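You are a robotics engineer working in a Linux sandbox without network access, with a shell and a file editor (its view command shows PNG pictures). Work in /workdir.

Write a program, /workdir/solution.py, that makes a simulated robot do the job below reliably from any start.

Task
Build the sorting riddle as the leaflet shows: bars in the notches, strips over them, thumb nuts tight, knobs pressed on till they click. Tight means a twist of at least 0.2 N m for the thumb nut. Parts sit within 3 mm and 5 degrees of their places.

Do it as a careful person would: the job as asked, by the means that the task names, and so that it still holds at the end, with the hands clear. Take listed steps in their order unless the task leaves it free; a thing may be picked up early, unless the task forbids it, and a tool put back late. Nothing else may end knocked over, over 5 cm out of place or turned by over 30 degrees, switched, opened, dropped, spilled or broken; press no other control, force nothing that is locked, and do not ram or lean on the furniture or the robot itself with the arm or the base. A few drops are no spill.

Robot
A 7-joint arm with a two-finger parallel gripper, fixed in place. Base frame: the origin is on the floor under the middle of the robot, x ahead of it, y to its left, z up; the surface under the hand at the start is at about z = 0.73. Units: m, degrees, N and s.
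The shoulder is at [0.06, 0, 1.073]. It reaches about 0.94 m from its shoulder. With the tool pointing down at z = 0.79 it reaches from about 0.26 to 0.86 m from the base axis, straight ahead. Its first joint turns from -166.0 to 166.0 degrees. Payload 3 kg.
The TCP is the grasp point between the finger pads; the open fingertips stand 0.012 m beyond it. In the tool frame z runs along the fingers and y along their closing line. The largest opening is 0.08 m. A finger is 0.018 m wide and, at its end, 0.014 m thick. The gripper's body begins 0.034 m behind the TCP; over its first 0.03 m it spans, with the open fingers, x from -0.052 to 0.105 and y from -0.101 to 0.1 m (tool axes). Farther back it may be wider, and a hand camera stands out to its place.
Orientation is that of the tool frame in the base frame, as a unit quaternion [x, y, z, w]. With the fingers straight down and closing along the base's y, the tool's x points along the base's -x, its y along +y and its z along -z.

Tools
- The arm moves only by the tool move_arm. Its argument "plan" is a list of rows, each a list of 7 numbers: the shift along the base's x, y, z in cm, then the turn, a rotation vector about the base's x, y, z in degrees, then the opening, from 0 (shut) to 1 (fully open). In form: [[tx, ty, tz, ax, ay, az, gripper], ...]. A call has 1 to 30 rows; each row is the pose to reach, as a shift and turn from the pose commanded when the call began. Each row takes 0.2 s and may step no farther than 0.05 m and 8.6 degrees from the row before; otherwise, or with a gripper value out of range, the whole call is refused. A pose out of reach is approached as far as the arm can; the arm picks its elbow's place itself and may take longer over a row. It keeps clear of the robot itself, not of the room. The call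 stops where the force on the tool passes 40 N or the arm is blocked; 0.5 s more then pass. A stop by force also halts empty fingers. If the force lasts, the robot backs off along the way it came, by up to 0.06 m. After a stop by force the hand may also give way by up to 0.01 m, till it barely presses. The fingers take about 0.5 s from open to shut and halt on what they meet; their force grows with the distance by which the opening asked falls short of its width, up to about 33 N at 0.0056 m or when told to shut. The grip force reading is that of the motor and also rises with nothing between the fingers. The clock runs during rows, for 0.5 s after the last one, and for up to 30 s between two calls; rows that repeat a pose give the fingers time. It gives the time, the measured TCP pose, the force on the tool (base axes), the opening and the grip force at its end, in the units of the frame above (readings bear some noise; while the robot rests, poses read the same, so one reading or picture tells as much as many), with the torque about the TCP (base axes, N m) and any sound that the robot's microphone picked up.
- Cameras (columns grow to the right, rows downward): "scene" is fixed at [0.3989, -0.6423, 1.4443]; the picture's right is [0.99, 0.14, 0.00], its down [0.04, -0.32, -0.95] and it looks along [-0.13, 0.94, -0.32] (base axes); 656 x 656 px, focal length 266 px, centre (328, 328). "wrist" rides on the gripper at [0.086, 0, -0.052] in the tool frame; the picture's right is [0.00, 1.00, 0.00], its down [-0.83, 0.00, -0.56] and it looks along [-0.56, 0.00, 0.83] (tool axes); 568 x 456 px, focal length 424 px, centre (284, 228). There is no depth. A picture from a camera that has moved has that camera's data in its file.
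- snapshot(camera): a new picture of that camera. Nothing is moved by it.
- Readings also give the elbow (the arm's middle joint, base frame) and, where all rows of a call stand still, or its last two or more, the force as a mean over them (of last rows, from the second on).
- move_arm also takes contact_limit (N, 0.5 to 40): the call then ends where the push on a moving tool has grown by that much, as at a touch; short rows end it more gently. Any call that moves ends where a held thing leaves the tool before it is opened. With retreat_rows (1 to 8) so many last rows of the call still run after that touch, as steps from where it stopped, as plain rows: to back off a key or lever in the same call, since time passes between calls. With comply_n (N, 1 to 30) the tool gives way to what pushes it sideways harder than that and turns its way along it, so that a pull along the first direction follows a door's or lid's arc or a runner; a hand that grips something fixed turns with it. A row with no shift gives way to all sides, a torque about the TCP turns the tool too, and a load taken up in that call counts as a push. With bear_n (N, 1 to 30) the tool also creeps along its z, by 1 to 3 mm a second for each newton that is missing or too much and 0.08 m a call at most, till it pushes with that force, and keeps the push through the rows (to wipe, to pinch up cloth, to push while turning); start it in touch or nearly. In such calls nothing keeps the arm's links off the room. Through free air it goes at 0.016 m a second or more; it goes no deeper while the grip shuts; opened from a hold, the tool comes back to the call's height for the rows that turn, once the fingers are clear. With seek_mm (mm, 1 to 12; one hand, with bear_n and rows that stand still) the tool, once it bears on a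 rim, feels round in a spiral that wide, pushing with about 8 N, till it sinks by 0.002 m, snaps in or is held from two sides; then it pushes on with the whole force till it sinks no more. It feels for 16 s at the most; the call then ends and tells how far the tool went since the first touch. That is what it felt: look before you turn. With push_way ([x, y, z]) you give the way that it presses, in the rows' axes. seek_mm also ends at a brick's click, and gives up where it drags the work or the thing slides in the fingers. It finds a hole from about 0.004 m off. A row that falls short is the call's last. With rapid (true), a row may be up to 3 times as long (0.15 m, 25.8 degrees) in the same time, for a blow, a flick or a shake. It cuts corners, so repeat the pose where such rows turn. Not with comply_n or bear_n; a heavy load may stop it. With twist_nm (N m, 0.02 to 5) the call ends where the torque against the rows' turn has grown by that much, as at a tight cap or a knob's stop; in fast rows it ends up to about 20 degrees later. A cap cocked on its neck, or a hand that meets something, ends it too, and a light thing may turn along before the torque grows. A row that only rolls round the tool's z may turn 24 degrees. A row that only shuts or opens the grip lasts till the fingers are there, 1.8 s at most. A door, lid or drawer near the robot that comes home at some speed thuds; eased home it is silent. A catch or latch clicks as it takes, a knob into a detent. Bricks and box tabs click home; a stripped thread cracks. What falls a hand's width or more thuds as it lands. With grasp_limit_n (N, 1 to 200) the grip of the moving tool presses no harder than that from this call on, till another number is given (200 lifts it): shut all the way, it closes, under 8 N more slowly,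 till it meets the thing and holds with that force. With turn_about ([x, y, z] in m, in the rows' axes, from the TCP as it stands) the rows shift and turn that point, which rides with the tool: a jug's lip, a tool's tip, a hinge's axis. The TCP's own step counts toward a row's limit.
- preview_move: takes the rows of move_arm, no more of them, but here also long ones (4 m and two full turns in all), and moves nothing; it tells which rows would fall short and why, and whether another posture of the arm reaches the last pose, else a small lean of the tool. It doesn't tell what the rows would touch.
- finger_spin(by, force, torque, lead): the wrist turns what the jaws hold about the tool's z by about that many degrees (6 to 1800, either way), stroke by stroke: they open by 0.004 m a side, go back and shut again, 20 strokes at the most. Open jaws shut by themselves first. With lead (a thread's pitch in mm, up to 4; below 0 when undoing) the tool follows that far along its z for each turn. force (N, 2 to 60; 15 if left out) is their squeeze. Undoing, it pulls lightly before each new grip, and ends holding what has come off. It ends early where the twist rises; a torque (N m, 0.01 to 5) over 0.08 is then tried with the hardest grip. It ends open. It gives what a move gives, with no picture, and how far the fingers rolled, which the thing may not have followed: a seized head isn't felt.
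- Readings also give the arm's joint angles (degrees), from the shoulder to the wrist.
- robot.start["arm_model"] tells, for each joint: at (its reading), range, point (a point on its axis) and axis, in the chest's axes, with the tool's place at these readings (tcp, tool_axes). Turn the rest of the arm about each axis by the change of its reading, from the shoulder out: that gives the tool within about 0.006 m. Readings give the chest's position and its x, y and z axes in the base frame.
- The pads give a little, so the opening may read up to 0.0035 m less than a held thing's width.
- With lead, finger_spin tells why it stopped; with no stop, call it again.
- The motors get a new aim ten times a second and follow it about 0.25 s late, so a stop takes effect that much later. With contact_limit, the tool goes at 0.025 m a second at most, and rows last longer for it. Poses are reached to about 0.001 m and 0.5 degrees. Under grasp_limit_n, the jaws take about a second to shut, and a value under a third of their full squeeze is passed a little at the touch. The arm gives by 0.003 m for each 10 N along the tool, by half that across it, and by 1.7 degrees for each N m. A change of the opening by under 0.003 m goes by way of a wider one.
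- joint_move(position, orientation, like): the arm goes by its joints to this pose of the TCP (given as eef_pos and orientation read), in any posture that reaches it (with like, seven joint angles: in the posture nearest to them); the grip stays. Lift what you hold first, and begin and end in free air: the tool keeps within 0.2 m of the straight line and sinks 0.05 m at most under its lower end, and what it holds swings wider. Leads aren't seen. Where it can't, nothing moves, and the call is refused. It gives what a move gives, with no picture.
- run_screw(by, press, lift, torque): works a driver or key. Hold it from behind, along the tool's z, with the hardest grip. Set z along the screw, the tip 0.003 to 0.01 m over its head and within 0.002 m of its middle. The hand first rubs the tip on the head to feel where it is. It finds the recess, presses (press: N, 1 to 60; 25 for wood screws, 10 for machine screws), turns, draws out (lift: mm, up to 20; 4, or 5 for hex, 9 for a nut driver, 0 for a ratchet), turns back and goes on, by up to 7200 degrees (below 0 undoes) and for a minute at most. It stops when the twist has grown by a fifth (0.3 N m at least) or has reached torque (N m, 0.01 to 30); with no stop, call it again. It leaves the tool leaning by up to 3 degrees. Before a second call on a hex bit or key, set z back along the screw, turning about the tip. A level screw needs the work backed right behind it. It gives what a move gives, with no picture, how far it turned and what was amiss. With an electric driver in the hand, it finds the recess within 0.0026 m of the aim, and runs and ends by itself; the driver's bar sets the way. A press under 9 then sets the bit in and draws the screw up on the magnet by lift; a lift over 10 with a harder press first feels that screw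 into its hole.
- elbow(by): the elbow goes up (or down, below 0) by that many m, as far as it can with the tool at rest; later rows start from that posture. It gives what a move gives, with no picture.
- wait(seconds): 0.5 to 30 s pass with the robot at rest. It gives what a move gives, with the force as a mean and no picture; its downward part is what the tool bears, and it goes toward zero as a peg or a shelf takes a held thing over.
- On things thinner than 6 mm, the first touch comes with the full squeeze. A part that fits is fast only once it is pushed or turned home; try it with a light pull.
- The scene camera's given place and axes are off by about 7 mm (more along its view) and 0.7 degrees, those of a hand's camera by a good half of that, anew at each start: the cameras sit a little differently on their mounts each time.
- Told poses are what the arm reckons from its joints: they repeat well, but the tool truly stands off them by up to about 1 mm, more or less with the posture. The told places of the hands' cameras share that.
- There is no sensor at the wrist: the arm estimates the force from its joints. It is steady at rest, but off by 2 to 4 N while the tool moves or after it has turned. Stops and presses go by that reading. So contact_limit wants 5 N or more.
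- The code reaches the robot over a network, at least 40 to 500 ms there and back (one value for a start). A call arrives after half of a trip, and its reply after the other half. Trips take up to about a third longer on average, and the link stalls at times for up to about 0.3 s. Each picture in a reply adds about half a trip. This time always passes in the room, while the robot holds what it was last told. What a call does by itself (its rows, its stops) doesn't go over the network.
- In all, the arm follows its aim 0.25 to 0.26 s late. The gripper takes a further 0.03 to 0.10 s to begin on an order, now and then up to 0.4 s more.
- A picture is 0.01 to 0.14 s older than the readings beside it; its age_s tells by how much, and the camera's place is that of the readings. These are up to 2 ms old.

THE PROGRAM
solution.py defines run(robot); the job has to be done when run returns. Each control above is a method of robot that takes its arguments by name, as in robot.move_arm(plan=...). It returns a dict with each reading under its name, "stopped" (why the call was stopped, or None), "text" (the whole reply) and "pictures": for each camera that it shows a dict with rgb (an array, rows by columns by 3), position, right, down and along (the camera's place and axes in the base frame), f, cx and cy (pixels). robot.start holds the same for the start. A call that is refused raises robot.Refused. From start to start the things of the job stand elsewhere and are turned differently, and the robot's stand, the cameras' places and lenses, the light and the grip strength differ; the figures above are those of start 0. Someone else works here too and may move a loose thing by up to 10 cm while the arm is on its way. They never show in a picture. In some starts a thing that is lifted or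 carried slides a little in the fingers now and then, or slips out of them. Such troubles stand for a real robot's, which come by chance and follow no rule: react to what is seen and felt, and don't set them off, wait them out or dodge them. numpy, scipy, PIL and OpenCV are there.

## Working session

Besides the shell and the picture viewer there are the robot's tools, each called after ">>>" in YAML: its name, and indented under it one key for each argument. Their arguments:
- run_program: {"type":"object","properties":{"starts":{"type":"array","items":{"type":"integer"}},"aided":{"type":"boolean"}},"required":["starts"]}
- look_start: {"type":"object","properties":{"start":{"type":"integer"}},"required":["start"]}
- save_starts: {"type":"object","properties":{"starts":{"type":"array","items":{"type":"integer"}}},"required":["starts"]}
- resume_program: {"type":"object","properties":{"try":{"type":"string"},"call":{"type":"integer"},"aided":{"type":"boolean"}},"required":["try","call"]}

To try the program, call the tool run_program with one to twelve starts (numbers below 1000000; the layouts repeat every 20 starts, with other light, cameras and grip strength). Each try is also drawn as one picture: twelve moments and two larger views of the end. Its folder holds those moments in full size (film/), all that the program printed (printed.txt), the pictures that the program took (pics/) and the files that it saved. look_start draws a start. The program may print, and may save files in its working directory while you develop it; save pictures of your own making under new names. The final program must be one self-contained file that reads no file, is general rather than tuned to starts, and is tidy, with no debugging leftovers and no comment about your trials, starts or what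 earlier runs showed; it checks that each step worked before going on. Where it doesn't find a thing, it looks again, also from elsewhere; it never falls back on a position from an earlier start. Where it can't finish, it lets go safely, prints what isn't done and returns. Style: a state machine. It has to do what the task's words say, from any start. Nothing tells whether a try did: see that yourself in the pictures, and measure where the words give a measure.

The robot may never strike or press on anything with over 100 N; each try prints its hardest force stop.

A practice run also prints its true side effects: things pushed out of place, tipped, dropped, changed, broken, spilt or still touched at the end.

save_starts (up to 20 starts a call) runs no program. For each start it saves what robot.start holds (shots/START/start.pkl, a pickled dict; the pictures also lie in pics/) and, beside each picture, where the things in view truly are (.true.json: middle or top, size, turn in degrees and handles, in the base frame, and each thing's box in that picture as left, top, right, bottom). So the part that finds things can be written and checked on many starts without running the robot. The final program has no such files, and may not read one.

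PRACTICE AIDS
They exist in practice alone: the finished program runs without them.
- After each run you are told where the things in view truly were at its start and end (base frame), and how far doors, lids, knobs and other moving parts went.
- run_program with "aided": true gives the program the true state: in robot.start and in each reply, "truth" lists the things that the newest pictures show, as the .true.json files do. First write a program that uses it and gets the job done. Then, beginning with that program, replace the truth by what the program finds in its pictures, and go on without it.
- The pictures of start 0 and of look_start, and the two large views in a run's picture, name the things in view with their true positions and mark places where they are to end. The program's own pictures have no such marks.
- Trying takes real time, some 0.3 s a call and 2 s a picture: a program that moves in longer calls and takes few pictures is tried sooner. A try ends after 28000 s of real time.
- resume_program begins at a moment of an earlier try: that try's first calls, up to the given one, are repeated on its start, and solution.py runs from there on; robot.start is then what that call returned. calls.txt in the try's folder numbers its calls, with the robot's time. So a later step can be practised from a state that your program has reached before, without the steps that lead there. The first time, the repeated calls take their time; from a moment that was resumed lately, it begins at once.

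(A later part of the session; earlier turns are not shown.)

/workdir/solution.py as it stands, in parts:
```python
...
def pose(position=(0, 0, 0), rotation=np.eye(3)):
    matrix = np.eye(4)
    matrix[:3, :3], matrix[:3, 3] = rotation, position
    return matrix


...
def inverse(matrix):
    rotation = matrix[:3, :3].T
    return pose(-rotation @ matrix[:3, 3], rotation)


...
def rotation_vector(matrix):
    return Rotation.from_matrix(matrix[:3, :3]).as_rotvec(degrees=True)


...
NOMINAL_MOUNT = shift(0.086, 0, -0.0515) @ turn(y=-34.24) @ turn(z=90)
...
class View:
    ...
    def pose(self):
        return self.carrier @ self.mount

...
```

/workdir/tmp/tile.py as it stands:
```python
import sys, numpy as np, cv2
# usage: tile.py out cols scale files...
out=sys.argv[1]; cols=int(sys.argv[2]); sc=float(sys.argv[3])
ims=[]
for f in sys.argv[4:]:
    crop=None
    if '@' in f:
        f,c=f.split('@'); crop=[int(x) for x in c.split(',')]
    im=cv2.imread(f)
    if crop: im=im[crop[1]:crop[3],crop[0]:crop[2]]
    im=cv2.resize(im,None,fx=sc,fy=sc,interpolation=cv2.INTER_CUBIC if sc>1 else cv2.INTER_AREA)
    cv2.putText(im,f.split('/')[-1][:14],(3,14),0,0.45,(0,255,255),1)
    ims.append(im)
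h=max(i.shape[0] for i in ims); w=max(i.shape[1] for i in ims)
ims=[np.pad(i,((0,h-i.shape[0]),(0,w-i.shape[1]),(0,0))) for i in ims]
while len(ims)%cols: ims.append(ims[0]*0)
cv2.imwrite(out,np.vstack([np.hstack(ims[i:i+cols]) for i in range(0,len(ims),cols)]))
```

View /workdir/tmp/b.png

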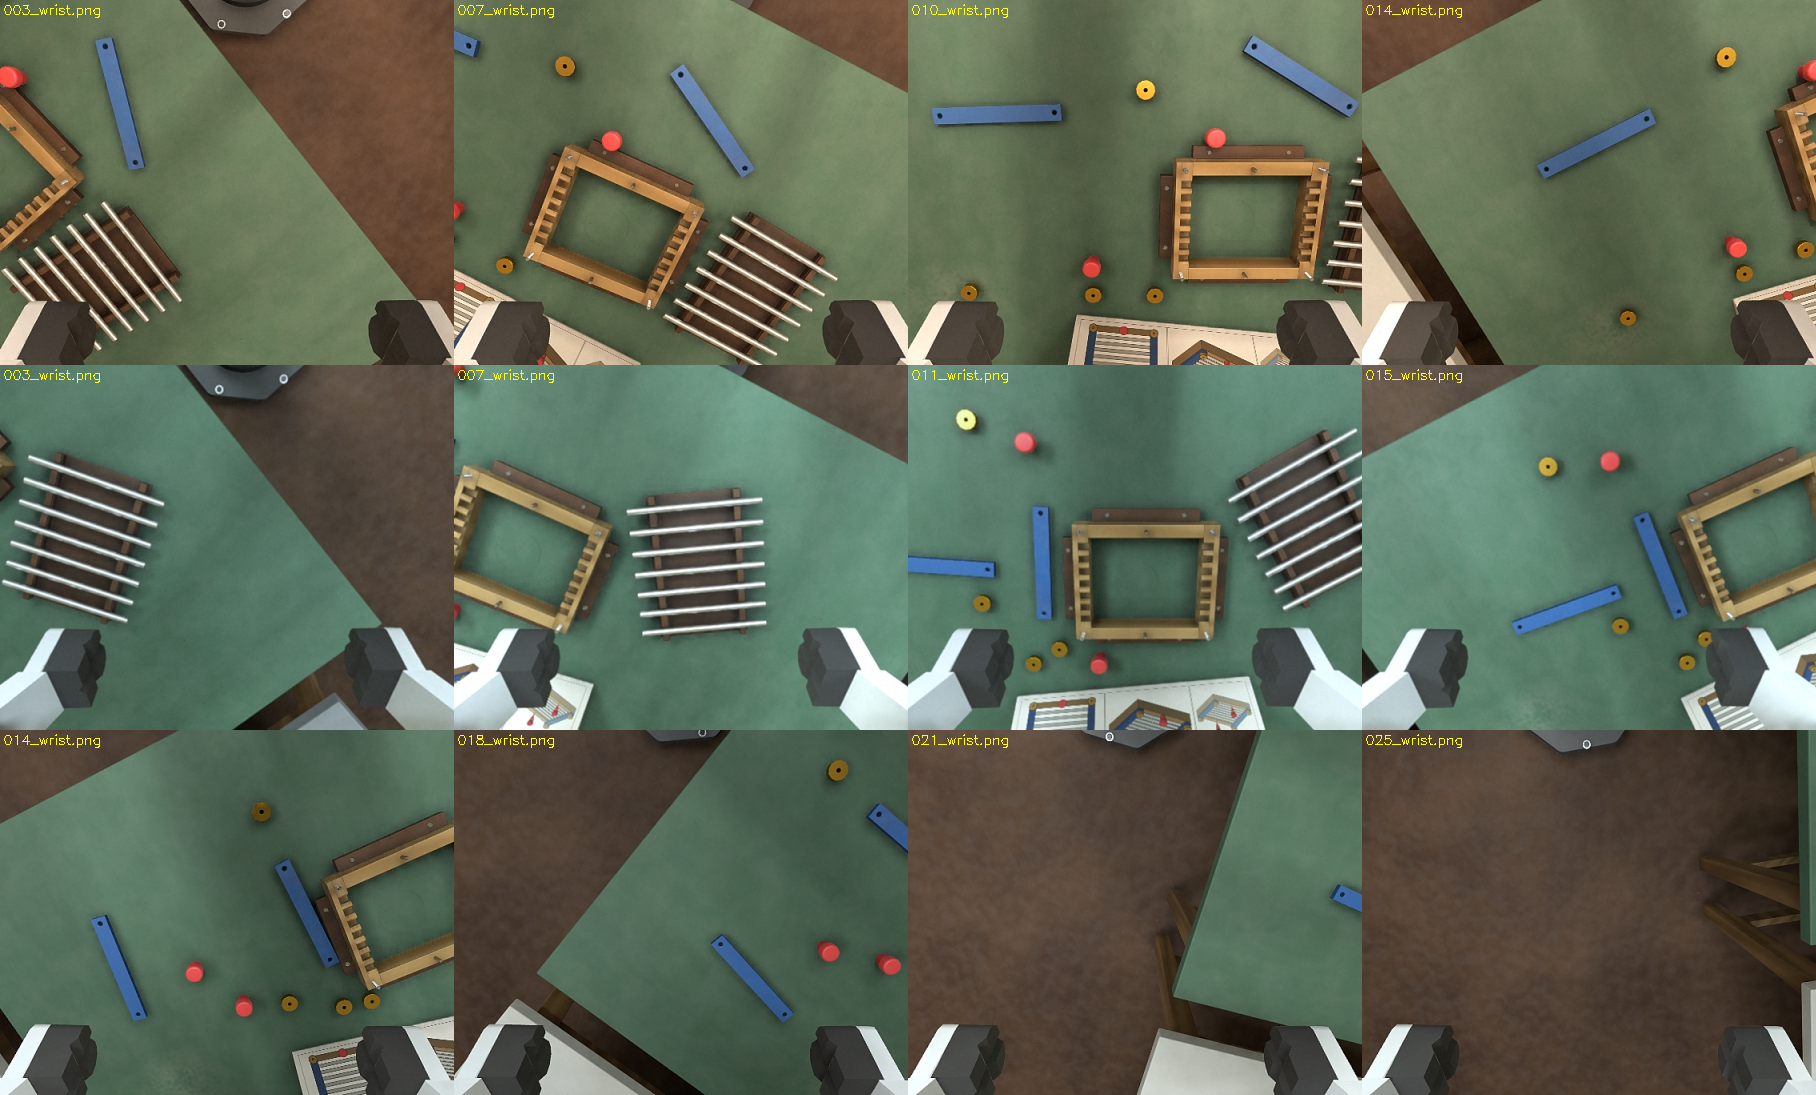

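```bash
cd /workdir; cat > tmp/a6.py <<'EOF'
import pickle,numpy as np,sys
sys.path.insert(0,'/workdir')
from solution import *
for s in list(range(20))+[22,27,31]:
    d=pickle.load(open(f'/workdir/shots/{s}/start.pkl','rb')); p=d['pictures']['wrist']
    T=pose(d['eef_pos'],Rotation.from_quat(d['orientation']).as_matrix())
    C=pose(p['position'],np.c_[p['right'],p['down'],p['along']])
    M=inverse(T)@C
    print(s,(M[:3,3]*1000).round(1),rotation_vector(inverse(NOMINAL_MOUNT)@M).round(1),p['f'],p['cx'],p['cy'],p['rgb'].shape)
print(p)
EOF
python3 tmp/a6.py | cut -c1-200 | grep -v '^ *\[' | grep -v '^$' | head -40
```

```text
0 [ 87.   -0.6 -51.3] [ 0.  -0.1 -0.1] 424.3 284.0 228.0 (456, 568, 3)
1 [ 85.1  -0.6 -51.1] [-0.1  0.   0.2] 424.3 284.0 228.0 (456, 568, 3)
2 [ 85.6  -0.1 -51.3] [-0.  -0.1 -0.1] 424.3 284.0 228.0 (456, 568, 3)
3 [ 86.9  -0.6 -50.7] [ 0.1 -0.2  0. ] 424.3 284.0 228.0 (456, 568, 3)
4 [ 87.6   0.  -51.4] [ 0.  -0.1  0. ] 424.3 284.0 228.0 (456, 568, 3)
5 [ 86.3  -1.2 -51. ] [ 0.1 -0.1 -0.1] 424.3 284.0 228.0 (456, 568, 3)
6 [ 87.   -0.8 -51.2] [ 0. -0. -0.] 424.3 284.0 228.0 (456, 568, 3)
7 [ 86.7   0.7 -51.1] [-0.  0.  0.] 424.3 284.0 228.0 (456, 568, 3)
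8 [ 86.1  -0.4 -50.2] [ 0.1 -0.  -0. ] 424.3 284.0 228.0 (456, 568, 3)
9 [ 87.    1.  -51.4] [ 0.1 -0.1 -0.1] 424.3 284.0 228.0 (456, 568, 3)
10 [ 86.   -0.5 -51.3] [ 0.1  0.  -0.1] 424.3 284.0 228.0 (456, 568, 3)
11 [ 87.4   0.1 -51.5] [0.  0.1 0. ] 424.3 284.0 228.0 (456, 568, 3)
12 [ 85.6   0.8 -51.1] [ 0.  -0.1 -0.1] 424.3 284.0 228.0 (456, 568, 3)
13 [ 87.    0.7 -51.3] [ 0.  -0.  -0.1] 424.3 284.0 228.0 (456, 568, 3)
14 [ 86.    1.  -51.6] [0.  0.1 0. ] 424.3 284.0 228.0 (456, 568, 3)
15 [ 87.    0.7 -51.3] [ 0.1 -0.   0.1] 424.3 284.0 228.0 (456, 568, 3)
16 [ 86.5  -1.  -51.3] [ 0.  -0.1 -0. ] 424.3 284.0 228.0 (456, 568, 3)
17 [ 87.4  -0.4 -51.1] [0.1 0.1 0. ] 424.3 284.0 228.0 (456, 568, 3)
18 [ 85.3  -0.1 -51. ] [-0.1 -0.1 -0. ] 424.3 284.0 228.0 (456, 568, 3)
19 [ 85.8  -0.  -49.4] [ 0.1 -0.   0.1] 424.3 284.0 228.0 (456, 568, 3)
22 [ 87.1  -0.7 -51.3] [-0. -0. -0.] 424.3 284.0 228.0 (456, 568, 3)
27 [ 86.3  -1.  -51.5] [ 0.1 -0.1  0. ] 424.3 284.0 228.0 (456, 568, 3)
31 [ 86.8  -0.7 -51.4] [0.1 0.1 0.1] 424.3 284.0 228.0 (456, 568, 3)
{'position': array([0.0074, 0.5374, 1.1372]), 'right': array([-0.0015,  1.    ,  0.    ]), 'down': array([0.8278, 0.0012, 0.561 ]), 'along': array([ 0.561 ,  0.0009, -0.8278]), 'f': 424.3, 'cx': 284.0
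        ...,
        ...,
        ...,
       ...,
        ...,
        ...,
        ...,
```

>>> run_program:
  starts: [10,11,12,13,14,15,16,17,18,19]
  aided: true

```text
start 10: the program ran to its end; ended at 33 s after 21 calls; force stops 0; side effects: none; picture: runs/017_start10/film.png
truly, at the start (base frame, m): aluminium bar middle [0.076, 0.66, 0.753], turned 0.0 degrees; aluminium bar middle [0.104, 0.68, 0.753], turned 0.0 degrees; aluminium bar middle [0.132, 0.699, 0.753], turned 0.0 degrees; aluminium bar middle [0.16, 0.718, 0.753], turned 0.0 degrees; aluminium bar middle [0.188, 0.738, 0.753], turned 0.0 degrees; aluminium bar middle [0.216, 0.757, 0.753], turned 0.0 degrees; aluminium bar middle [0.244, 0.777, 0.753], turned 0.0 degrees; clamp strip middle [0.468, 0.362, 0.735], turned 53.0 degrees; clamp strip middle [0.556, 0.124, 0.735], turned 28.0 degrees; thumb nut middle [0.724, 0.462, 0.737], turned -130.0 degrees; thumb nut middle [0.351, 0.279, 0.737], turned -117.0 degrees; thumb nut middle [0.742, 0.375, 0.737], turned 158.0 degrees; thumb nut middle [0.242, 0.476, 0.737], turned 55.0 degrees; red knob middle [0.521, 0.616, 0.747], turned -114.0 degrees; red knob middle [0.567, 0.494, 0.747], turned 43.0 degrees
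truly, at the end (base frame, m): aluminium bar middle [0.076, 0.66, 0.753], turned 0.0 degrees; aluminium bar middle [0.104, 0.68, 0.753], turned 0.0 degrees; aluminium bar middle [0.132, 0.699, 0.753], turned 0.0 degrees; aluminium bar middle [0.16, 0.718, 0.753], turned 0.0 degrees; aluminium bar middle [0.188, 0.738, 0.753], turned 0.0 degrees; aluminium bar middle [0.216, 0.757, 0.753], turned 0.0 degrees; aluminium bar middle [0.244, 0.777, 0.753], turned 0.0 degrees; clamp strip middle [0.468, 0.362, 0.735], turned 53.0 degrees; clamp strip middle [0.556, 0.124, 0.735], turned 28.0 degrees; thumb nut middle [0.724, 0.462, 0.737], turned -130.0 degrees; thumb nut middle [0.351, 0.279, 0.737], turned -117.0 degrees; thumb nut middle [0.742, 0.375, 0.737], turned 158.0 degrees; thumb nut middle [0.242, 0.476, 0.737], turned 55.0 degrees; red knob middle [0.521, 0.616, 0.747], turned -114.0 degrees; red knob middle [0.567, 0.494, 0.747], turned 43.0 degrees
32.1 13.623902082443237 [-21.6, 2.8, -34.2, 97.0, 1.2, 100.8, -1.3]

start 11: the program ran to its end; ended at 30 s after 21 calls; force stops 0; side effects: none; picture: runs/017_start11/film.png
truly, at the start (base frame, m): aluminium bar middle [0.204, 0.618, 0.753], turned 0.0 degrees; aluminium bar middle [0.221, 0.648, 0.753], turned 0.0 degrees; aluminium bar middle [0.238, 0.677, 0.753], turned 0.0 degrees; aluminium bar middle [0.255, 0.706, 0.753], turned 0.0 degrees; aluminium bar middle [0.272, 0.736, 0.753], turned 0.0 degrees; aluminium bar middle [0.289, 0.765, 0.753], turned 0.0 degrees; aluminium bar middle [0.306, 0.795, 0.753], turned 0.0 degrees; clamp strip middle [0.676, 0.273, 0.735], turned -125.0 degrees; clamp strip middle [0.379, 0.224, 0.735], turned -31.0 degrees; thumb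 nut middle [0.841, 0.411, 0.737], turned 154.0 degrees; thumb nut middle [0.658, 0.366, 0.737], turned -122.0 degrees; thumb nut middle [0.685, 0.447, 0.737], turned -78.0 degrees; thumb nut middle [0.694, 0.136, 0.737], turned 103.0 degrees; red knob middle [0.535, 0.131, 0.747], turned 130.0 degrees; red knob middle [0.363, 0.352, 0.747], turned -91.0 degrees; bar rest middle [0.255, 0.706, 0.741], turned -30.0 degrees
truly, at the end (base frame, m): aluminium bar middle [0.204, 0.618, 0.753], turned 0.0 degrees; aluminium bar middle [0.221, 0.648, 0.753], turned 0.0 degrees; aluminium bar middle [0.238, 0.677, 0.753], turned 0.0 degrees; aluminium bar middle [0.255, 0.706, 0.753], turned 0.0 degrees; aluminium bar middle [0.272, 0.736, 0.753], turned 0.0 degrees; aluminium bar middle [0.289, 0.765, 0.753], turned 0.0 degrees; aluminium bar middle [0.306, 0.795, 0.753], turned 0.0 degrees; clamp strip middle [0.676, 0.273, 0.735], turned -125.0 degrees; clamp strip middle [0.379, 0.224, 0.735], turned -31.0 degrees; thumb nut middle [0.841, 0.411, 0.737], turned 154.0 degrees; thumb nut middle [0.658, 0.366, 0.737], turned -122.0 degrees; thumb nut middle [0.685, 0.447, 0.737], turned -78.0 degrees; thumb nut middle [0.694, 0.136, 0.737], turned 103.0 degrees; red knob middle [0.535, 0.131, 0.747], turned 130.0 degrees; red knob middle [0.363, 0.352, 0.747], turned -91.0 degrees
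29.2 14.05893087387085 [-4.9, 4.3, -52.0, 96.4, 2.7, 101.1, -2.3]

start 12: the program ran to its end; ended at 28 s after 21 calls; force stops 0; side effects: none; picture: runs/017_start12/film.png
truly, at the start (base frame, m): aluminium bar middle [0.191, 0.578, 0.753], turned 45.0 degrees; aluminium bar middle [0.219, 0.597, 0.753], turned 45.0 degrees; aluminium bar middle [0.248, 0.616, 0.753], turned 45.0 degrees; aluminium bar middle [0.276, 0.635, 0.753], turned 45.0 degrees; aluminium bar middle [0.304, 0.654, 0.753], turned 45.0 degrees; aluminium bar middle [0.333, 0.672, 0.753], turned 45.0 degrees; aluminium bar middle [0.361, 0.691, 0.753], turned 45.0 degrees; clamp strip middle [0.607, 0.342, 0.735], turned 45.0 degrees; clamp strip middle [0.428, 0.256, 0.735], turned 150.0 degrees; thumb nut middle [0.727, 0.233, 0.737], turned -130.0 degrees; thumb nut middle [0.78, 0.312, 0.737], turned 127.0 degrees; thumb nut middle [0.664, 0.142, 0.737], turned 129.0 degrees; thumb nut middle [0.786, 0.224, 0.737], turned -140.0 degrees; red knob middle [0.738, 0.359, 0.747], turned 79.0 degrees; red knob middle [0.594, 0.143, 0.747], turned -119.0 degrees; bar rest middle [0.276, 0.635, 0.741], turned -56.0 degrees
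truly, at the end (base frame, m): aluminium bar middle [0.191, 0.578, 0.753], turned 45.0 degrees; aluminium bar middle [0.219, 0.597, 0.753], turned 45.0 degrees; aluminium bar middle [0.248, 0.616, 0.753], turned 45.0 degrees; aluminium bar middle [0.276, 0.635, 0.753], turned 45.0 degrees; aluminium bar middle [0.304, 0.654, 0.753], turned 45.0 degrees; aluminium bar middle [0.333, 0.672, 0.753], turned 45.0 degrees; aluminium bar middle [0.361, 0.691, 0.753], turned 45.0 degrees; clamp strip middle [0.607, 0.342, 0.735], turned 45.0 degrees; clamp strip middle [0.428, 0.256, 0.735], turned 150.0 degrees; thumb nut middle [0.727, 0.233, 0.737], turned -130.0 degrees; thumb nut middle [0.78, 0.312, 0.737], turned 127.0 degrees; thumb nut middle [0.664, 0.142, 0.737], turned 129.0 degrees; thumb nut middle [0.786, 0.224, 0.737], turned -140.0 degrees; red knob middle [0.738, 0.359, 0.747], turned 79.0 degrees
27.2 12.190613269805908 [-4.0, 3.5, -52.5, 97.2, 2.1, 100.5, -1.9]

start 13: the program ran to its end; ended at 29 s after 21 calls; force stops 0; side effects: none; picture: runs/017_start13/film.png
truly, at the start (base frame, m): aluminium bar middle [0.483, 0.467, 0.753], turned 0.0 degrees; aluminium bar middle [0.517, 0.472, 0.753], turned 0.0 degrees; aluminium bar middle [0.55, 0.476, 0.753], turned 0.0 degrees; aluminium bar middle [0.584, 0.48, 0.753], turned 0.0 degrees; aluminium bar middle [0.618, 0.485, 0.753], turned 0.0 degrees; aluminium bar middle [0.652, 0.489, 0.753], turned 0.0 degrees; aluminium bar middle [0.685, 0.493, 0.753], turned 0.0 degrees; clamp strip middle [0.592, 0.006, 0.735], turned -175.0 degrees; clamp strip middle [0.754, 0.041, 0.735], turned 83.0 degrees; thumb nut middle [0.621, -0.16, 0.737], turned 62.0 degrees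; thumb nut middle [0.567, -0.14, 0.737], turned 61.0 degrees; thumb nut middle [0.424, -0.046, 0.737], turned -69.0 degrees; thumb nut middle [0.837, -0.157, 0.737], turned 32.0 degrees; red knob middle [0.72, -0.226, 0.747], turned 44.0 degrees; red knob middle [0.574, -0.219, 0.747], turned -167.0 degrees
truly, at the end (base frame, m): aluminium bar middle [0.483, 0.467, 0.753], turned 0.0 degrees; aluminium bar middle [0.517, 0.472, 0.753], turned 0.0 degrees; aluminium bar middle [0.55, 0.476, 0.753], turned 0.0 degrees; aluminium bar middle [0.584, 0.48, 0.753], turned 0.0 degrees; aluminium bar middle [0.618, 0.485, 0.753], turned 0.0 degrees; aluminium bar middle [0.652, 0.489, 0.753], turned 0.0 degrees; aluminium bar middle [0.685, 0.493, 0.753], turned 0.0 degrees; clamp strip middle [0.592, 0.006, 0.735], turned -175.0 degrees; clamp strip middle [0.754, 0.041, 0.735], turned 83.0 degrees; thumb nut middle [0.621, -0.16, 0.737], turned 62.0 degrees; thumb nut middle [0.567, -0.14, 0.737], turned 61.0 degrees; thumb nut middle [0.424, -0.046, 0.737], turned -69.0 degrees; thumb nut middle [0.837, -0.157, 0.737], turned 32.0 degrees; red knob middle [0.72, -0.226, 0.747], turned 44.0 degrees; red knob middle [0.574, -0.219, 0.747], turned -167.0 degrees
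27.9 14.161587238311768 [62.0, 3.0, 34.0, 96.8, -1.4, 100.8, 1.3]

start 14: the program ran to its end; ended at 29 s after 21 calls; force stops 0; side effects: none; picture: runs/017_start14/film.png
truly, at the start (base frame, m): aluminium bar middle [0.206, 0.622, 0.753], turned 0.0 degrees; aluminium bar middle [0.239, 0.631, 0.753], turned 0.0 degrees; aluminium bar middle [0.271, 0.641, 0.753], turned 0.0 degrees; aluminium bar middle [0.304, 0.651, 0.753], turned 0.0 degrees; aluminium bar middle [0.337, 0.66, 0.753], turned 0.0 degrees; aluminium bar middle [0.369, 0.67, 0.753], turned 0.0 degrees; aluminium bar middle [0.402, 0.679, 0.753], turned 0.0 degrees; clamp strip middle [0.48, 0.148, 0.735], turned 48.0 degrees; clamp strip middle [0.613, 0.171, 0.735], turned 35.0 degrees; thumb nut middle [0.803, 0.091, 0.737], turned -8.0 degrees; thumb nut middle [0.424, 0.262, 0.737], turned 107.0 degrees; thumb nut middle [0.809, 0.275, 0.737], turned 17.0 degrees; thumb nut middle [0.74, 0.366, 0.737], turned 151.0 degrees; red knob middle [0.657, 0.023, 0.747], turned 104.0 degrees; red knob middle [0.735, 0.173, 0.747], turned 132.0 degrees; bar rest middle [0.304, 0.651, 0.741], turned -74.0 degrees
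truly, at the end (base frame, m): aluminium bar middle [0.206, 0.622, 0.753], turned 0.0 degrees; aluminium bar middle [0.239, 0.631, 0.753], turned 0.0 degrees; aluminium bar middle [0.271, 0.641, 0.753], turned 0.0 degrees; aluminium bar middle [0.304, 0.651, 0.753], turned 0.0 degrees; aluminium bar middle [0.337, 0.66, 0.753], turned 0.0 degrees; aluminium bar middle [0.369, 0.67, 0.753], turned 0.0 degrees; aluminium bar middle [0.402, 0.679, 0.753], turned 0.0 degrees; clamp strip middle [0.48, 0.148, 0.735], turned 48.0 degrees; clamp strip middle [0.613, 0.171, 0.735], turned 35.0 degrees; thumb nut middle [0.803, 0.091, 0.737], turned -8.0 degrees; thumb nut middle [0.424, 0.262, 0.737], turned 107.0 degrees; thumb nut middle [0.809, 0.275, 0.737], turned 17.0 degrees; thumb nut middle [0.74, 0.366, 0.737], turned 151.0 degrees; red knob middle [0.657, 0.023, 0.747], turned 104.0 degrees; red knob middle [0.735, 0.173, 0.747], turned 132.0 degrees
28.0 12.66214632987976 [-6.0, 3.7, -50.7, 96.9, 2.3, 100.7, -2.1]

start 15: the program ran to its end; ended at 30 s after 21 calls; force stops 0; side effects: none; picture: runs/017_start15/film.png
truly, at the start (base frame, m): aluminium bar middle [0.305, 0.574, 0.753], turned 0.0 degrees; aluminium bar middle [0.329, 0.598, 0.753], turned 0.0 degrees; aluminium bar middle [0.354, 0.622, 0.753], turned 0.0 degrees; aluminium bar middle [0.378, 0.645, 0.753], turned 0.0 degrees; aluminium bar middle [0.403, 0.669, 0.753], turned 0.0 degrees; aluminium bar middle [0.427, 0.693, 0.753], turned 0.0 degrees; aluminium bar middle [0.452, 0.716, 0.753], turned 0.0 degrees; clamp strip middle [0.335, 0.281, 0.735], turned -46.0 degrees; clamp strip middle [0.582, 0.188, 0.735], turned -138.0 degrees; thumb nut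 middle [0.75, 0.344, 0.737], turned -104.0 degrees; thumb nut middle [0.478, 0.022, 0.737], turned -175.0 degrees; thumb nut middle [0.722, 0.436, 0.737], turned -36.0 degrees; thumb nut middle [0.821, 0.007, 0.737], turned -26.0 degrees; red knob middle [0.733, 0.102, 0.747], turned 104.0 degrees; red knob middle [0.675, 0.037, 0.747], turned -50.0 degrees; riddle frame middle [0.557, 0.388, 0.757], turned -45.0 degrees
truly, at the end (base frame, m): aluminium bar middle [0.305, 0.574, 0.753], turned 0.0 degrees; aluminium bar middle [0.329, 0.598, 0.753], turned 0.0 degrees; aluminium bar middle [0.354, 0.622, 0.753], turned 0.0 degrees; aluminium bar middle [0.378, 0.645, 0.753], turned 0.0 degrees; aluminium bar middle [0.403, 0.669, 0.753], turned 0.0 degrees; aluminium bar middle [0.427, 0.693, 0.753], turned 0.0 degrees; clamp strip middle [0.335, 0.281, 0.735], turned -46.0 degrees; clamp strip middle [0.582, 0.188, 0.735], turned -138.0 degrees; thumb nut middle [0.75, 0.344, 0.737], turned -104.0 degrees; thumb nut middle [0.478, 0.022, 0.737], turned -175.0 degrees; thumb nut middle [0.722, 0.436, 0.737], turned -36.0 degrees; thumb nut middle [0.821, 0.007, 0.737], turned -26.0 degrees; red knob middle [0.733, 0.102, 0.747], turned 104.0 degrees; red knob middle [0.675, 0.037, 0.747], turned -50.0 degrees
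29.7 13.354095935821533 [51.8, 3.3, 44.4, 96.9, -1.6, 100.8, 1.6]

start 16: the program ran to its end; ended at 23 s after 21 calls; force stops 0; side effects: none; picture: runs/017_start16/film.png
truly, at the start (base frame, m): aluminium bar middle [0.087, 0.586, 0.753], turned 0.0 degrees; aluminium bar middle [0.095, 0.619, 0.753], turned 0.0 degrees; aluminium bar middle [0.102, 0.652, 0.753], turned 0.0 degrees; aluminium bar middle [0.109, 0.685, 0.753], turned 0.0 degrees; aluminium bar middle [0.116, 0.718, 0.753], turned 0.0 degrees; aluminium bar middle [0.124, 0.752, 0.753], turned 0.0 degrees; aluminium bar middle [0.131, 0.785, 0.753], turned 0.0 degrees; clamp strip middle [0.247, 0.407, 0.735], turned 164.0 degrees; clamp strip middle [0.402, 0.336, 0.735], turned -148.0 degrees; thumb nut middle [0.626, 0.427, 0.737], turned -143.0 degrees; thumb nut middle [0.728, 0.247, 0.737], turned -90.0 degrees; thumb nut middle [0.565, 0.291, 0.737], turned -47.0 degrees; thumb nut middle [0.744, 0.463, 0.737], turned -91.0 degrees; red knob middle [0.613, 0.269, 0.747], turned -4.0 degrees; red knob middle [0.488, 0.326, 0.747], turned 21.0 degrees; bar rest middle [0.109, 0.685, 0.741], turned -12.0 degrees
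truly, at the end (base frame, m): thumb nut middle [0.626, 0.427, 0.737], turned -143.0 degrees; thumb nut middle [0.728, 0.247, 0.737], turned -90.0 degrees; thumb nut middle [0.744, 0.463, 0.737], turned -91.0 degrees; red knob middle [0.613, 0.269, 0.747], turned -4.0 degrees
22.9 12.496234893798828 [-5.2, 3.7, -51.6, 97.0, 2.4, 100.6, -2.2]

start 17: the program ran to its end; ended at 25 s after 21 calls; force stops 0; side effects: none; picture: runs/017_start17/film.png
truly, at the start (base frame, m): aluminium bar middle [0.457, 0.217, 0.753], turned 0.0 degrees; aluminium bar middle [0.49, 0.209, 0.753], turned 0.0 degrees; aluminium bar middle [0.523, 0.201, 0.753], turned 0.0 degrees; aluminium bar middle [0.557, 0.194, 0.753], turned 0.0 degrees; aluminium bar middle [0.59, 0.186, 0.753], turned 0.0 degrees; aluminium bar middle [0.623, 0.178, 0.753], turned 0.0 degrees; aluminium bar middle [0.656, 0.17, 0.753], turned 0.0 degrees; clamp strip middle [0.364, -0.18, 0.735], turned 141.0 degrees; clamp strip middle [0.567, -0.281, 0.735], turned 7.0 degrees; thumb nut middle [0.453, -0.45, 0.737], turned 90.0 degrees; thumb nut middle [0.453, -0.371, 0.737], turned 49.0 degrees; thumb nut middle [0.589, -0.374, 0.737], turned 130.0 degrees; thumb nut middle [0.67, -0.398, 0.737], turned 104.0 degrees; red knob middle [0.625, -0.53, 0.747], turned 14.0 degrees; red knob middle [0.604, -0.47, 0.747], turned 165.0 degrees; riddle frame middle [0.618, -0.07, 0.757], turned -90.0 degrees
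truly, at the end (base frame, m): aluminium bar middle [0.457, 0.217, 0.753], turned 0.0 degrees; aluminium bar middle [0.49, 0.209, 0.753], turned 0.0 degrees; aluminium bar middle [0.523, 0.201, 0.753], turned 0.0 degrees; aluminium bar middle [0.557, 0.194, 0.753], turned 0.0 degrees; aluminium bar middle [0.59, 0.186, 0.753], turned 0.0 degrees; aluminium bar middle [0.623, 0.178, 0.753], turned 0.0 degrees; aluminium bar middle [0.656, 0.17, 0.753], turned 0.0 degrees; clamp strip middle [0.364, -0.18, 0.735], turned 141.0 degrees; clamp strip middle [0.567, -0.281, 0.735], turned 7.0 degrees; thumb nut middle [0.453, -0.45, 0.737], turned 90.0 degrees; thumb nut middle [0.453, -0.371, 0.737], turned 49.0 degrees; thumb nut middle [0.589, -0.374, 0.737], turned 130.0 degrees; thumb nut middle [0.67, -0.398, 0.737], turned 104.0 degrees; red knob middle [0.625, -0.53, 0.747], turned 14.0 degrees; red knob middle [0.604, -0.47, 0.747], turned 165.0 degrees
24.3 11.128968477249146 [47.5, 3.5, 48.9, 97.1, -1.9, 100.5, 2.0]

start 18: the program ran to its end; ended at 24 s after 21 calls; force stops 0; side effects: none; picture: runs/017_start18/film.png
truly, at the start (base frame, m): aluminium bar middle [0.446, 0.28, 0.753], turned 0.0 degrees; aluminium bar middle [0.478, 0.269, 0.753], turned 0.0 degrees; aluminium bar middle [0.51, 0.259, 0.753], turned 0.0 degrees; aluminium bar middle [0.543, 0.248, 0.753], turned 0.0 degrees; aluminium bar middle [0.575, 0.238, 0.753], turned 0.0 degrees; aluminium bar middle [0.607, 0.227, 0.753], turned 0.0 degrees; aluminium bar middle [0.64, 0.216, 0.753], turned 0.0 degrees; clamp strip middle [0.657, -0.222, 0.735], turned -155.0 degrees; clamp strip middle [0.569, -0.412, 0.735], turned -175.0 degrees; thumb nut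 middle [0.531, -0.198, 0.737], turned -18.0 degrees; thumb nut middle [0.466, 0.021, 0.737], turned -30.0 degrees; thumb nut middle [0.374, -0.338, 0.737], turned -148.0 degrees; thumb nut middle [0.358, -0.134, 0.737], turned 176.0 degrees; red knob middle [0.659, -0.353, 0.747], turned -43.0 degrees; red knob middle [0.482, -0.133, 0.747], turned 136.0 degrees; bar rest middle [0.543, 0.248, 0.741], turned -108.0 degrees
truly, at the end (base frame, m): aluminium bar middle [0.446, 0.28, 0.753], turned 0.0 degrees; aluminium bar middle [0.478, 0.269, 0.753], turned 0.0 degrees; aluminium bar middle [0.51, 0.259, 0.753], turned 0.0 degrees; aluminium bar middle [0.543, 0.248, 0.753], turned 0.0 degrees; aluminium bar middle [0.575, 0.238, 0.753], turned 0.0 degrees; aluminium bar middle [0.607, 0.227, 0.753], turned 0.0 degrees; aluminium bar middle [0.64, 0.216, 0.753], turned 0.0 degrees; clamp strip middle [0.657, -0.222, 0.735], turned -155.0 degrees; clamp strip middle [0.569, -0.412, 0.735], turned -175.0 degrees; thumb nut middle [0.531, -0.198, 0.737], turned -18.0 degrees; thumb nut middle [0.466, 0.021, 0.737], turned -30.0 degrees; thumb nut middle [0.374, -0.338, 0.737], turned -148.0 degrees; thumb nut middle [0.358, -0.134, 0.737], turned 176.0 degrees; red knob middle [0.659, -0.353, 0.747], turned -43.0 degrees; red knob middle [0.482, -0.133, 0.747], turned 136.0 degrees
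23.4 12.327460527420044 [-14.7, 3.5, -41.6, 96.6, 1.7, 101.1, -1.9]

start 19: the program ran to its end; ended at 25 s after 21 calls; force stops 0; side effects: none; picture: runs/017_start19/film.png
truly, at the start (base frame, m): aluminium bar middle [0.227, 0.452, 0.753], turned 0.0 degrees; aluminium bar middle [0.239, 0.484, 0.753], turned 0.0 degrees; aluminium bar middle [0.25, 0.516, 0.753], turned 0.0 degrees; aluminium bar middle [0.262, 0.548, 0.753], turned 0.0 degrees; aluminium bar middle [0.274, 0.58, 0.753], turned 0.0 degrees; aluminium bar middle [0.286, 0.612, 0.753], turned 0.0 degrees; aluminium bar middle [0.297, 0.644, 0.753], turned 0.0 degrees; clamp strip middle [0.829, 0.036, 0.735], turned 25.0 degrees; clamp strip middle [0.802, 0.324, 0.735], turned 157.0 degrees; thumb nut middle [0.641, 0.205, 0.737], turned 77.0 degrees; thumb nut middle [0.711, 0.467, 0.737], turned 109.0 degrees; thumb nut middle [0.789, 0.223, 0.737], turned -154.0 degrees; thumb nut middle [0.712, 0.24, 0.737], turned 40.0 degrees; red knob middle [0.539, 0.185, 0.747], turned 145.0 degrees; red knob middle [0.721, 0.059, 0.747], turned 56.0 degrees
truly, at the end (base frame, m): aluminium bar middle [0.227, 0.452, 0.753], turned 0.0 degrees; aluminium bar middle [0.239, 0.484, 0.753], turned 0.0 degrees; aluminium bar middle [0.25, 0.516, 0.753], turned 0.0 degrees; aluminium bar middle [0.262, 0.548, 0.753], turned 0.0 degrees; aluminium bar middle [0.274, 0.58, 0.753], turned 0.0 degrees; aluminium bar middle [0.286, 0.612, 0.753], turned 0.0 degrees; aluminium bar middle [0.297, 0.644, 0.753], turned 0.0 degrees; clamp strip middle [0.829, 0.036, 0.735], turned 25.0 degrees; clamp strip middle [0.802, 0.324, 0.735], turned 157.0 degrees; thumb nut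 middle [0.641, 0.205, 0.737], turned 77.0 degrees; thumb nut middle [0.711, 0.467, 0.737], turned 109.0 degrees; thumb nut middle [0.789, 0.223, 0.737], turned -154.0 degrees; thumb nut middle [0.712, 0.24, 0.737], turned 40.0 degrees; red knob middle [0.539, 0.185, 0.747], turned 145.0 degrees; red knob middle [0.721, 0.059, 0.747], turned 56.0 degrees
24.6 11.78273344039917 [52.8, 3.6, 43.6, 96.7, -2.0, 101.0, 1.9]
```

```bash
cd /workdir; python3 tmp/tile.py tmp/b.png 3 3.5 runs/016_start3/pics/003_wrist.png@0,300,170,456 runs/016_start5/pics/003_wrist.png@0,300,170,456 runs/016_start1/pics/000_wrist.png@0,300,170,456 runs/016_start3/pics/003_wrist.png@398,300,568,456 runs/016_start5/pics/003_wrist.png@398,300,568,456 runs/016_start1/pics/000_wrist.png@398,300,568,456; python3 tmp/tile.py tmp/c.png 3 1 $(for s in 0 1 2 3 4 5 6 7 8 9 10 11 12 13 14 15 16 17 18 19 22; do echo shots/$s/pics/000_wrist.png@0,316,568,456; done)
```

```text
(no output)
```

View /workdir/tmp/b.png

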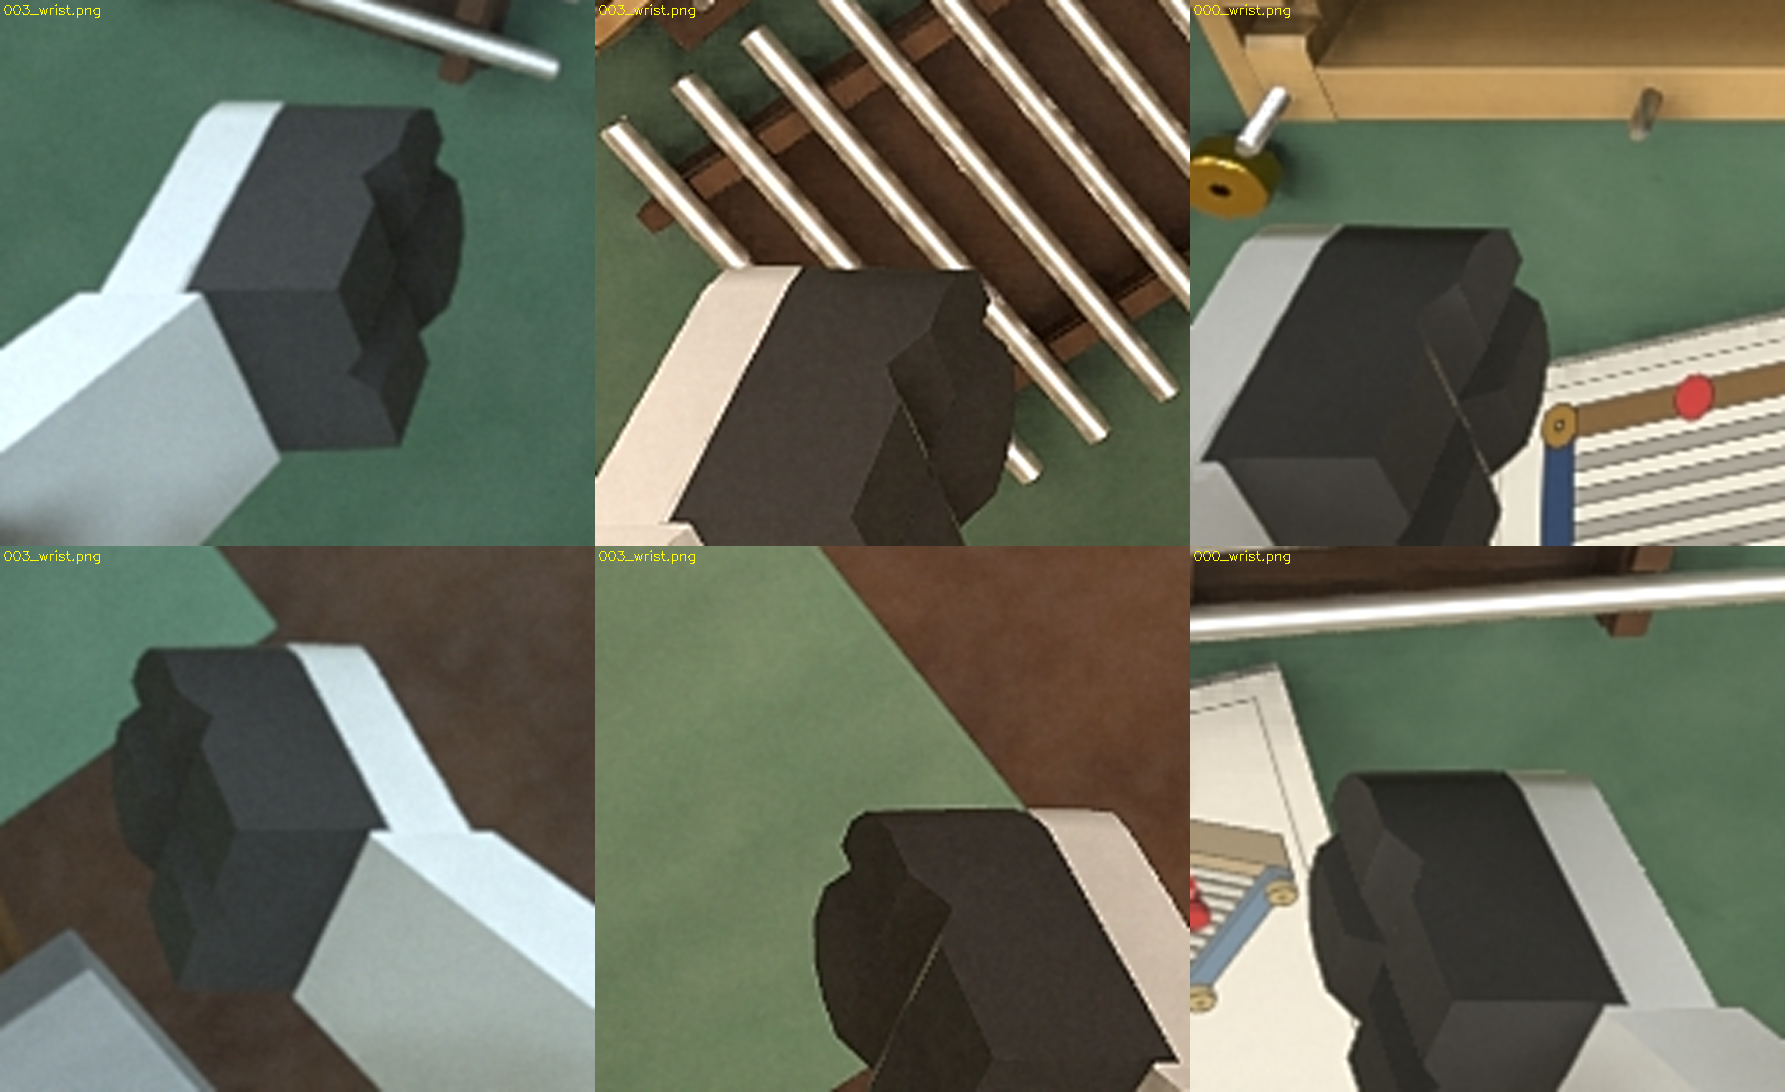

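View /workdir/tmp/c.png

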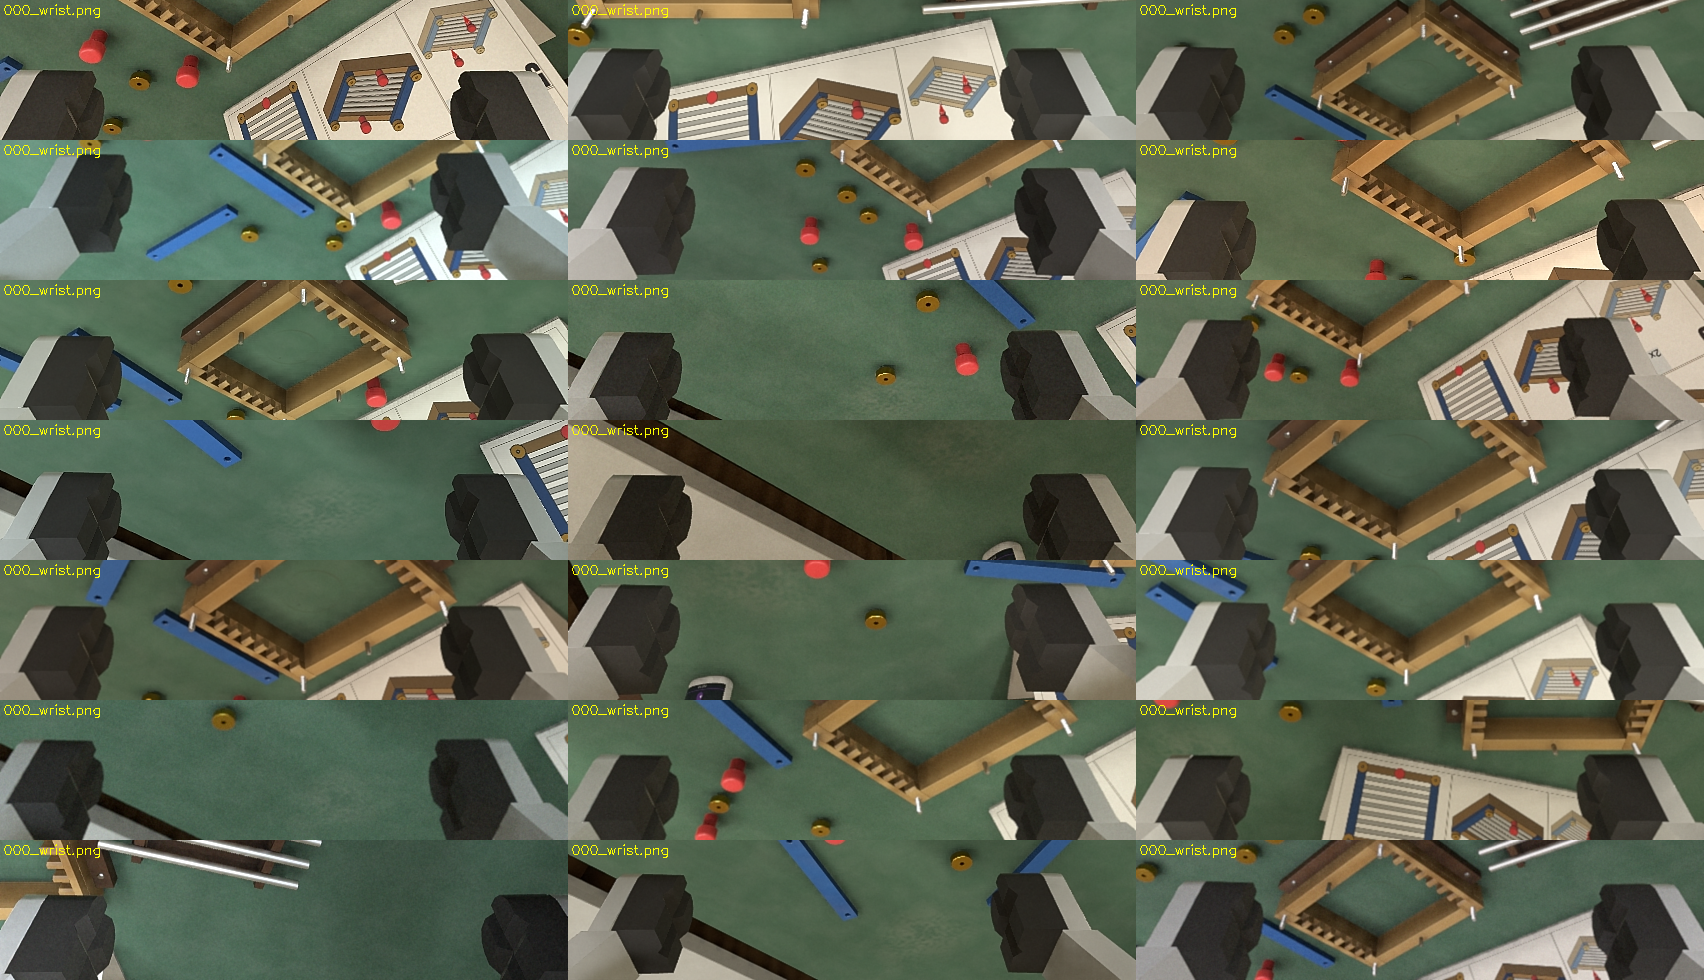

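```bash
cd /workdir; cat > tmp/data.py <<'EOF'
import pickle,numpy as np,glob,json
def sweep(s):
    d=('runs/016_start%d' if s<10 else 'runs/017_start%d')%s
    return pickle.load(open('/workdir/'+d+'/log.pkl','rb'))
def truth(s):
    t={}
    L=[th for e in sweep(s) for th in (e['truth'] or [])]
    for c in ('scene','wrist'): L+=json.load(open(f'/workdir/shots/{s}/pics/000_{c}.true.json'))['things']
    for th in L: t[(th['name'],tuple(th['centre']))]=th
    out={}
    for th in t.values(): out.setdefault(th['name'],[]).append(th)
    return out
if __name__=='__main__':
    for s in range(20):
        t=truth(s); print(s,{k:len(v) for k,v in t.items()},[(v[0]['centre'],v[0]['yaw']) for k,v in t.items() if k in('riddle frame','bar rest')])
EOF
python3 tmp/data.py
cat > tmp/a7.py <<'EOF'
import sys; sys.path[:0]=['/workdir','/workdir/tmp']
from solution import *
from data import *
ims=[]
for s in range(20):
    L=sweep(s); px=np.vstack([e['pic']['rgb'][:320].reshape(-1,3)[::7] for e in L]).astype(np.float32)+2
    g=px[(px[:,1]>1.05*px[:,0])&(px[:,1]>1.02*px[:,2])]; tb=np.median(g,0)
    # the view with most wood
    best=None
    for e in L:
        l=np.log((cv2.GaussianBlur(e['pic']['rgb'].astype(np.float32),(0,0),.8)+2)/tb); a=l[...,0]-l[...,1]; b=l[...,2]-l[...,1]
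        n=((a>.3)&(b<-.15)&(l[...,1]>0)).sum()
        if best is None or n>best[0]: best=(n,e,a,b,l[...,1])
    n,e,a,b,Lg=best
    meds=[np.median(p[(p[:,1]>1.05*p[:,0])&(p[:,1]>1.02*p[:,2])][:,1]) for p in [e['pic']['rgb'][:320].reshape(-1,3).astype(float) for e in L] if ((p[:,1]>1.05*p[:,0])&(p[:,1]>1.02*p[:,2])).mean()>.1]
    print(s,tb,np.round(meds))
    H=np.histogram2d(b.ravel(),a.ravel(),bins=[150,150],range=[[-2,1],[-1,2]])[0]
    im=cv2.resize((255*np.log1p(H)/np.log1p(3000)).clip(0,255).astype(np.uint8),None,fx=2.4,fy=2.4,interpolation=0); im=cv2.cvtColor(im,cv2.COLOR_GRAY2BGR)
    for v in np.arange(0,3,.5): k=int(v*120); im[k]//=2; im[k,:,1]+=70; im[:,k]//=2; im[:,k,1]+=70
    cv2.putText(im,str(s),(5,25),0,1,(255,255,0),2); ims.append(im)
cv2.imwrite('tmp/b.png',np.vstack([np.hstack(ims[i:i+5]) for i in range(0,20,5)]))
EOF
python3 tmp/a7.py
```

```text
0 {'aluminium bar': 7, 'clamp strip': 2, 'thumb nut': 4, 'red knob': 2, 'bar rest': 1} [([0.312, 0.545, 0.741], -74.0)]
1 {'aluminium bar': 7, 'clamp strip': 2, 'thumb nut': 4, 'red knob': 2, 'riddle frame': 1} [([0.618, -0.12, 0.757], -90.0)]
2 {'aluminium bar': 7, 'clamp strip': 2, 'thumb nut': 4, 'red knob': 2, 'bar rest': 1} [([0.378, 0.544, 0.741], -62.0)]
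3 {'aluminium bar': 7, 'clamp strip': 2, 'thumb nut': 4, 'red knob': 2, 'bar rest': 1} [([0.234, 0.58, 0.741], -15.0)]
4 {'aluminium bar': 7, 'clamp strip': 2, 'thumb nut': 4, 'red knob': 2} []
5 {'aluminium bar': 7, 'clamp strip': 2, 'thumb nut': 4, 'red knob': 2, 'riddle frame': 1} [([0.38, 0.564, 0.757], -45.0)]
6 {'aluminium bar': 7, 'clamp strip': 2, 'thumb nut': 4, 'red knob': 2, 'bar rest': 1} [([0.255, 0.652, 0.741], -64.0)]
7 {'aluminium bar': 7, 'clamp strip': 2, 'thumb nut': 4, 'red knob': 2, 'riddle frame': 1} [([0.557, 0.388, 0.757], -45.0)]
8 {'aluminium bar': 7, 'clamp strip': 2, 'thumb nut': 4, 'red knob': 2, 'bar rest': 1} [([0.404, 0.496, 0.741], -44.0)]
9 {'aluminium bar': 7, 'clamp strip': 2, 'thumb nut': 4, 'red knob': 2, 'riddle frame': 1} [([0.486, 0.458, 0.757], -45.0)]
10 {'aluminium bar': 7, 'clamp strip': 2, 'thumb nut': 4, 'red knob': 2} []
11 {'aluminium bar': 7, 'clamp strip': 2, 'thumb nut': 4, 'red knob': 2, 'bar rest': 1} [([0.255, 0.706, 0.741], -30.0)]
12 {'aluminium bar': 7, 'clamp strip': 2, 'thumb nut': 4, 'red knob': 2, 'bar rest': 1} [([0.276, 0.635, 0.741], -56.0)]
13 {'aluminium bar': 7, 'clamp strip': 2, 'thumb nut': 4, 'red knob': 2, 'riddle frame': 1} [([0.618, 0.18, 0.757], -90.0)]
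14 {'aluminium bar': 7, 'clamp strip': 2, 'thumb nut': 4, 'red knob': 2, 'bar rest': 1} [([0.304, 0.651, 0.741], -74.0)]
15 {'aluminium bar': 7, 'clamp strip': 2, 'thumb nut': 4, 'red knob': 2, 'riddle frame': 1} [([0.557, 0.388, 0.757], -45.0)]
16 {'aluminium bar': 7, 'clamp strip': 2, 'thumb nut': 4, 'red knob': 2, 'bar rest': 1} [([0.109, 0.685, 0.741], -12.0)]
17 {'aluminium bar': 7, 'clamp strip': 2, 'thumb nut': 4, 'red knob': 2, 'riddle frame': 1, 'bar rest': 1} [([0.618, -0.07, 0.757], -90.0), ([0.557, 0.194, 0.741], -103.0)]
18 {'aluminium bar': 7, 'clamp strip': 2, 'thumb nut': 4, 'red knob': 2, 'riddle frame': 1, 'bar rest': 1} [([0.618, -0.02, 0.757], -90.0), ([0.543, 0.248, 0.741], -108.0)]
19 {'aluminium bar': 7, 'clamp strip': 2, 'thumb nut': 4, 'red knob': 2} []
0 [ 93. 113.  88.] [113. 121. 117. 104. 110. 104.]
1 [ 97. 121.  96.] [127. 132. 120. 119. 108. 113. 101.]
2 [ 96. 119.  93.] [118. 125. 119. 115. 109. 115.]
3 [ 93. 130. 111.] [118. 135. 121. 128. 128. 140.]
4 [ 88. 109.  89.] [116. 115. 113. 107.  97. 104.]
5 [102. 117.  87.] [118. 120. 115. 115. 116. 108.]
6 [ 83. 108.  85.] [107. 113. 112. 105.  99.  94.]
7 [80. 99. 78.] [ 92.  89.  96. 106.  98. 102.]
8 [103. 122.  94.] [106. 129. 123. 123. 116. 126.]
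9 [ 83. 109.  90.] [106. 109. 112. 104.  94. 115.]
10 [72. 86. 64.] [88. 85. 85. 74. 87. 96.]
11 [ 88. 110.  89.] [116. 120. 108. 103. 103. 106.]
12 [ 98. 116.  89.] [116. 117. 108. 117. 112. 114.]
13 [ 84. 102.  80.] [ 97.  95. 114.  98. 107. 104.  94.]
14 [ 88. 111.  88.] [107. 119. 103. 100. 111. 120.]
15 [ 78. 104.  87.] [ 92. 103.  98. 103. 105. 106.]
16 [ 85. 107.  84.] [108.  98. 103. 104. 103. 116.]
17 [ 86. 105.  79.] [111. 103.  96. 108. 102. 104. 104.]
18 [ 90. 117. 101.] [140. 133. 117. 101. 106. 113. 102.]
19 [ 92. 113.  88.] [114. 113. 110. 108. 113. 109.]
```

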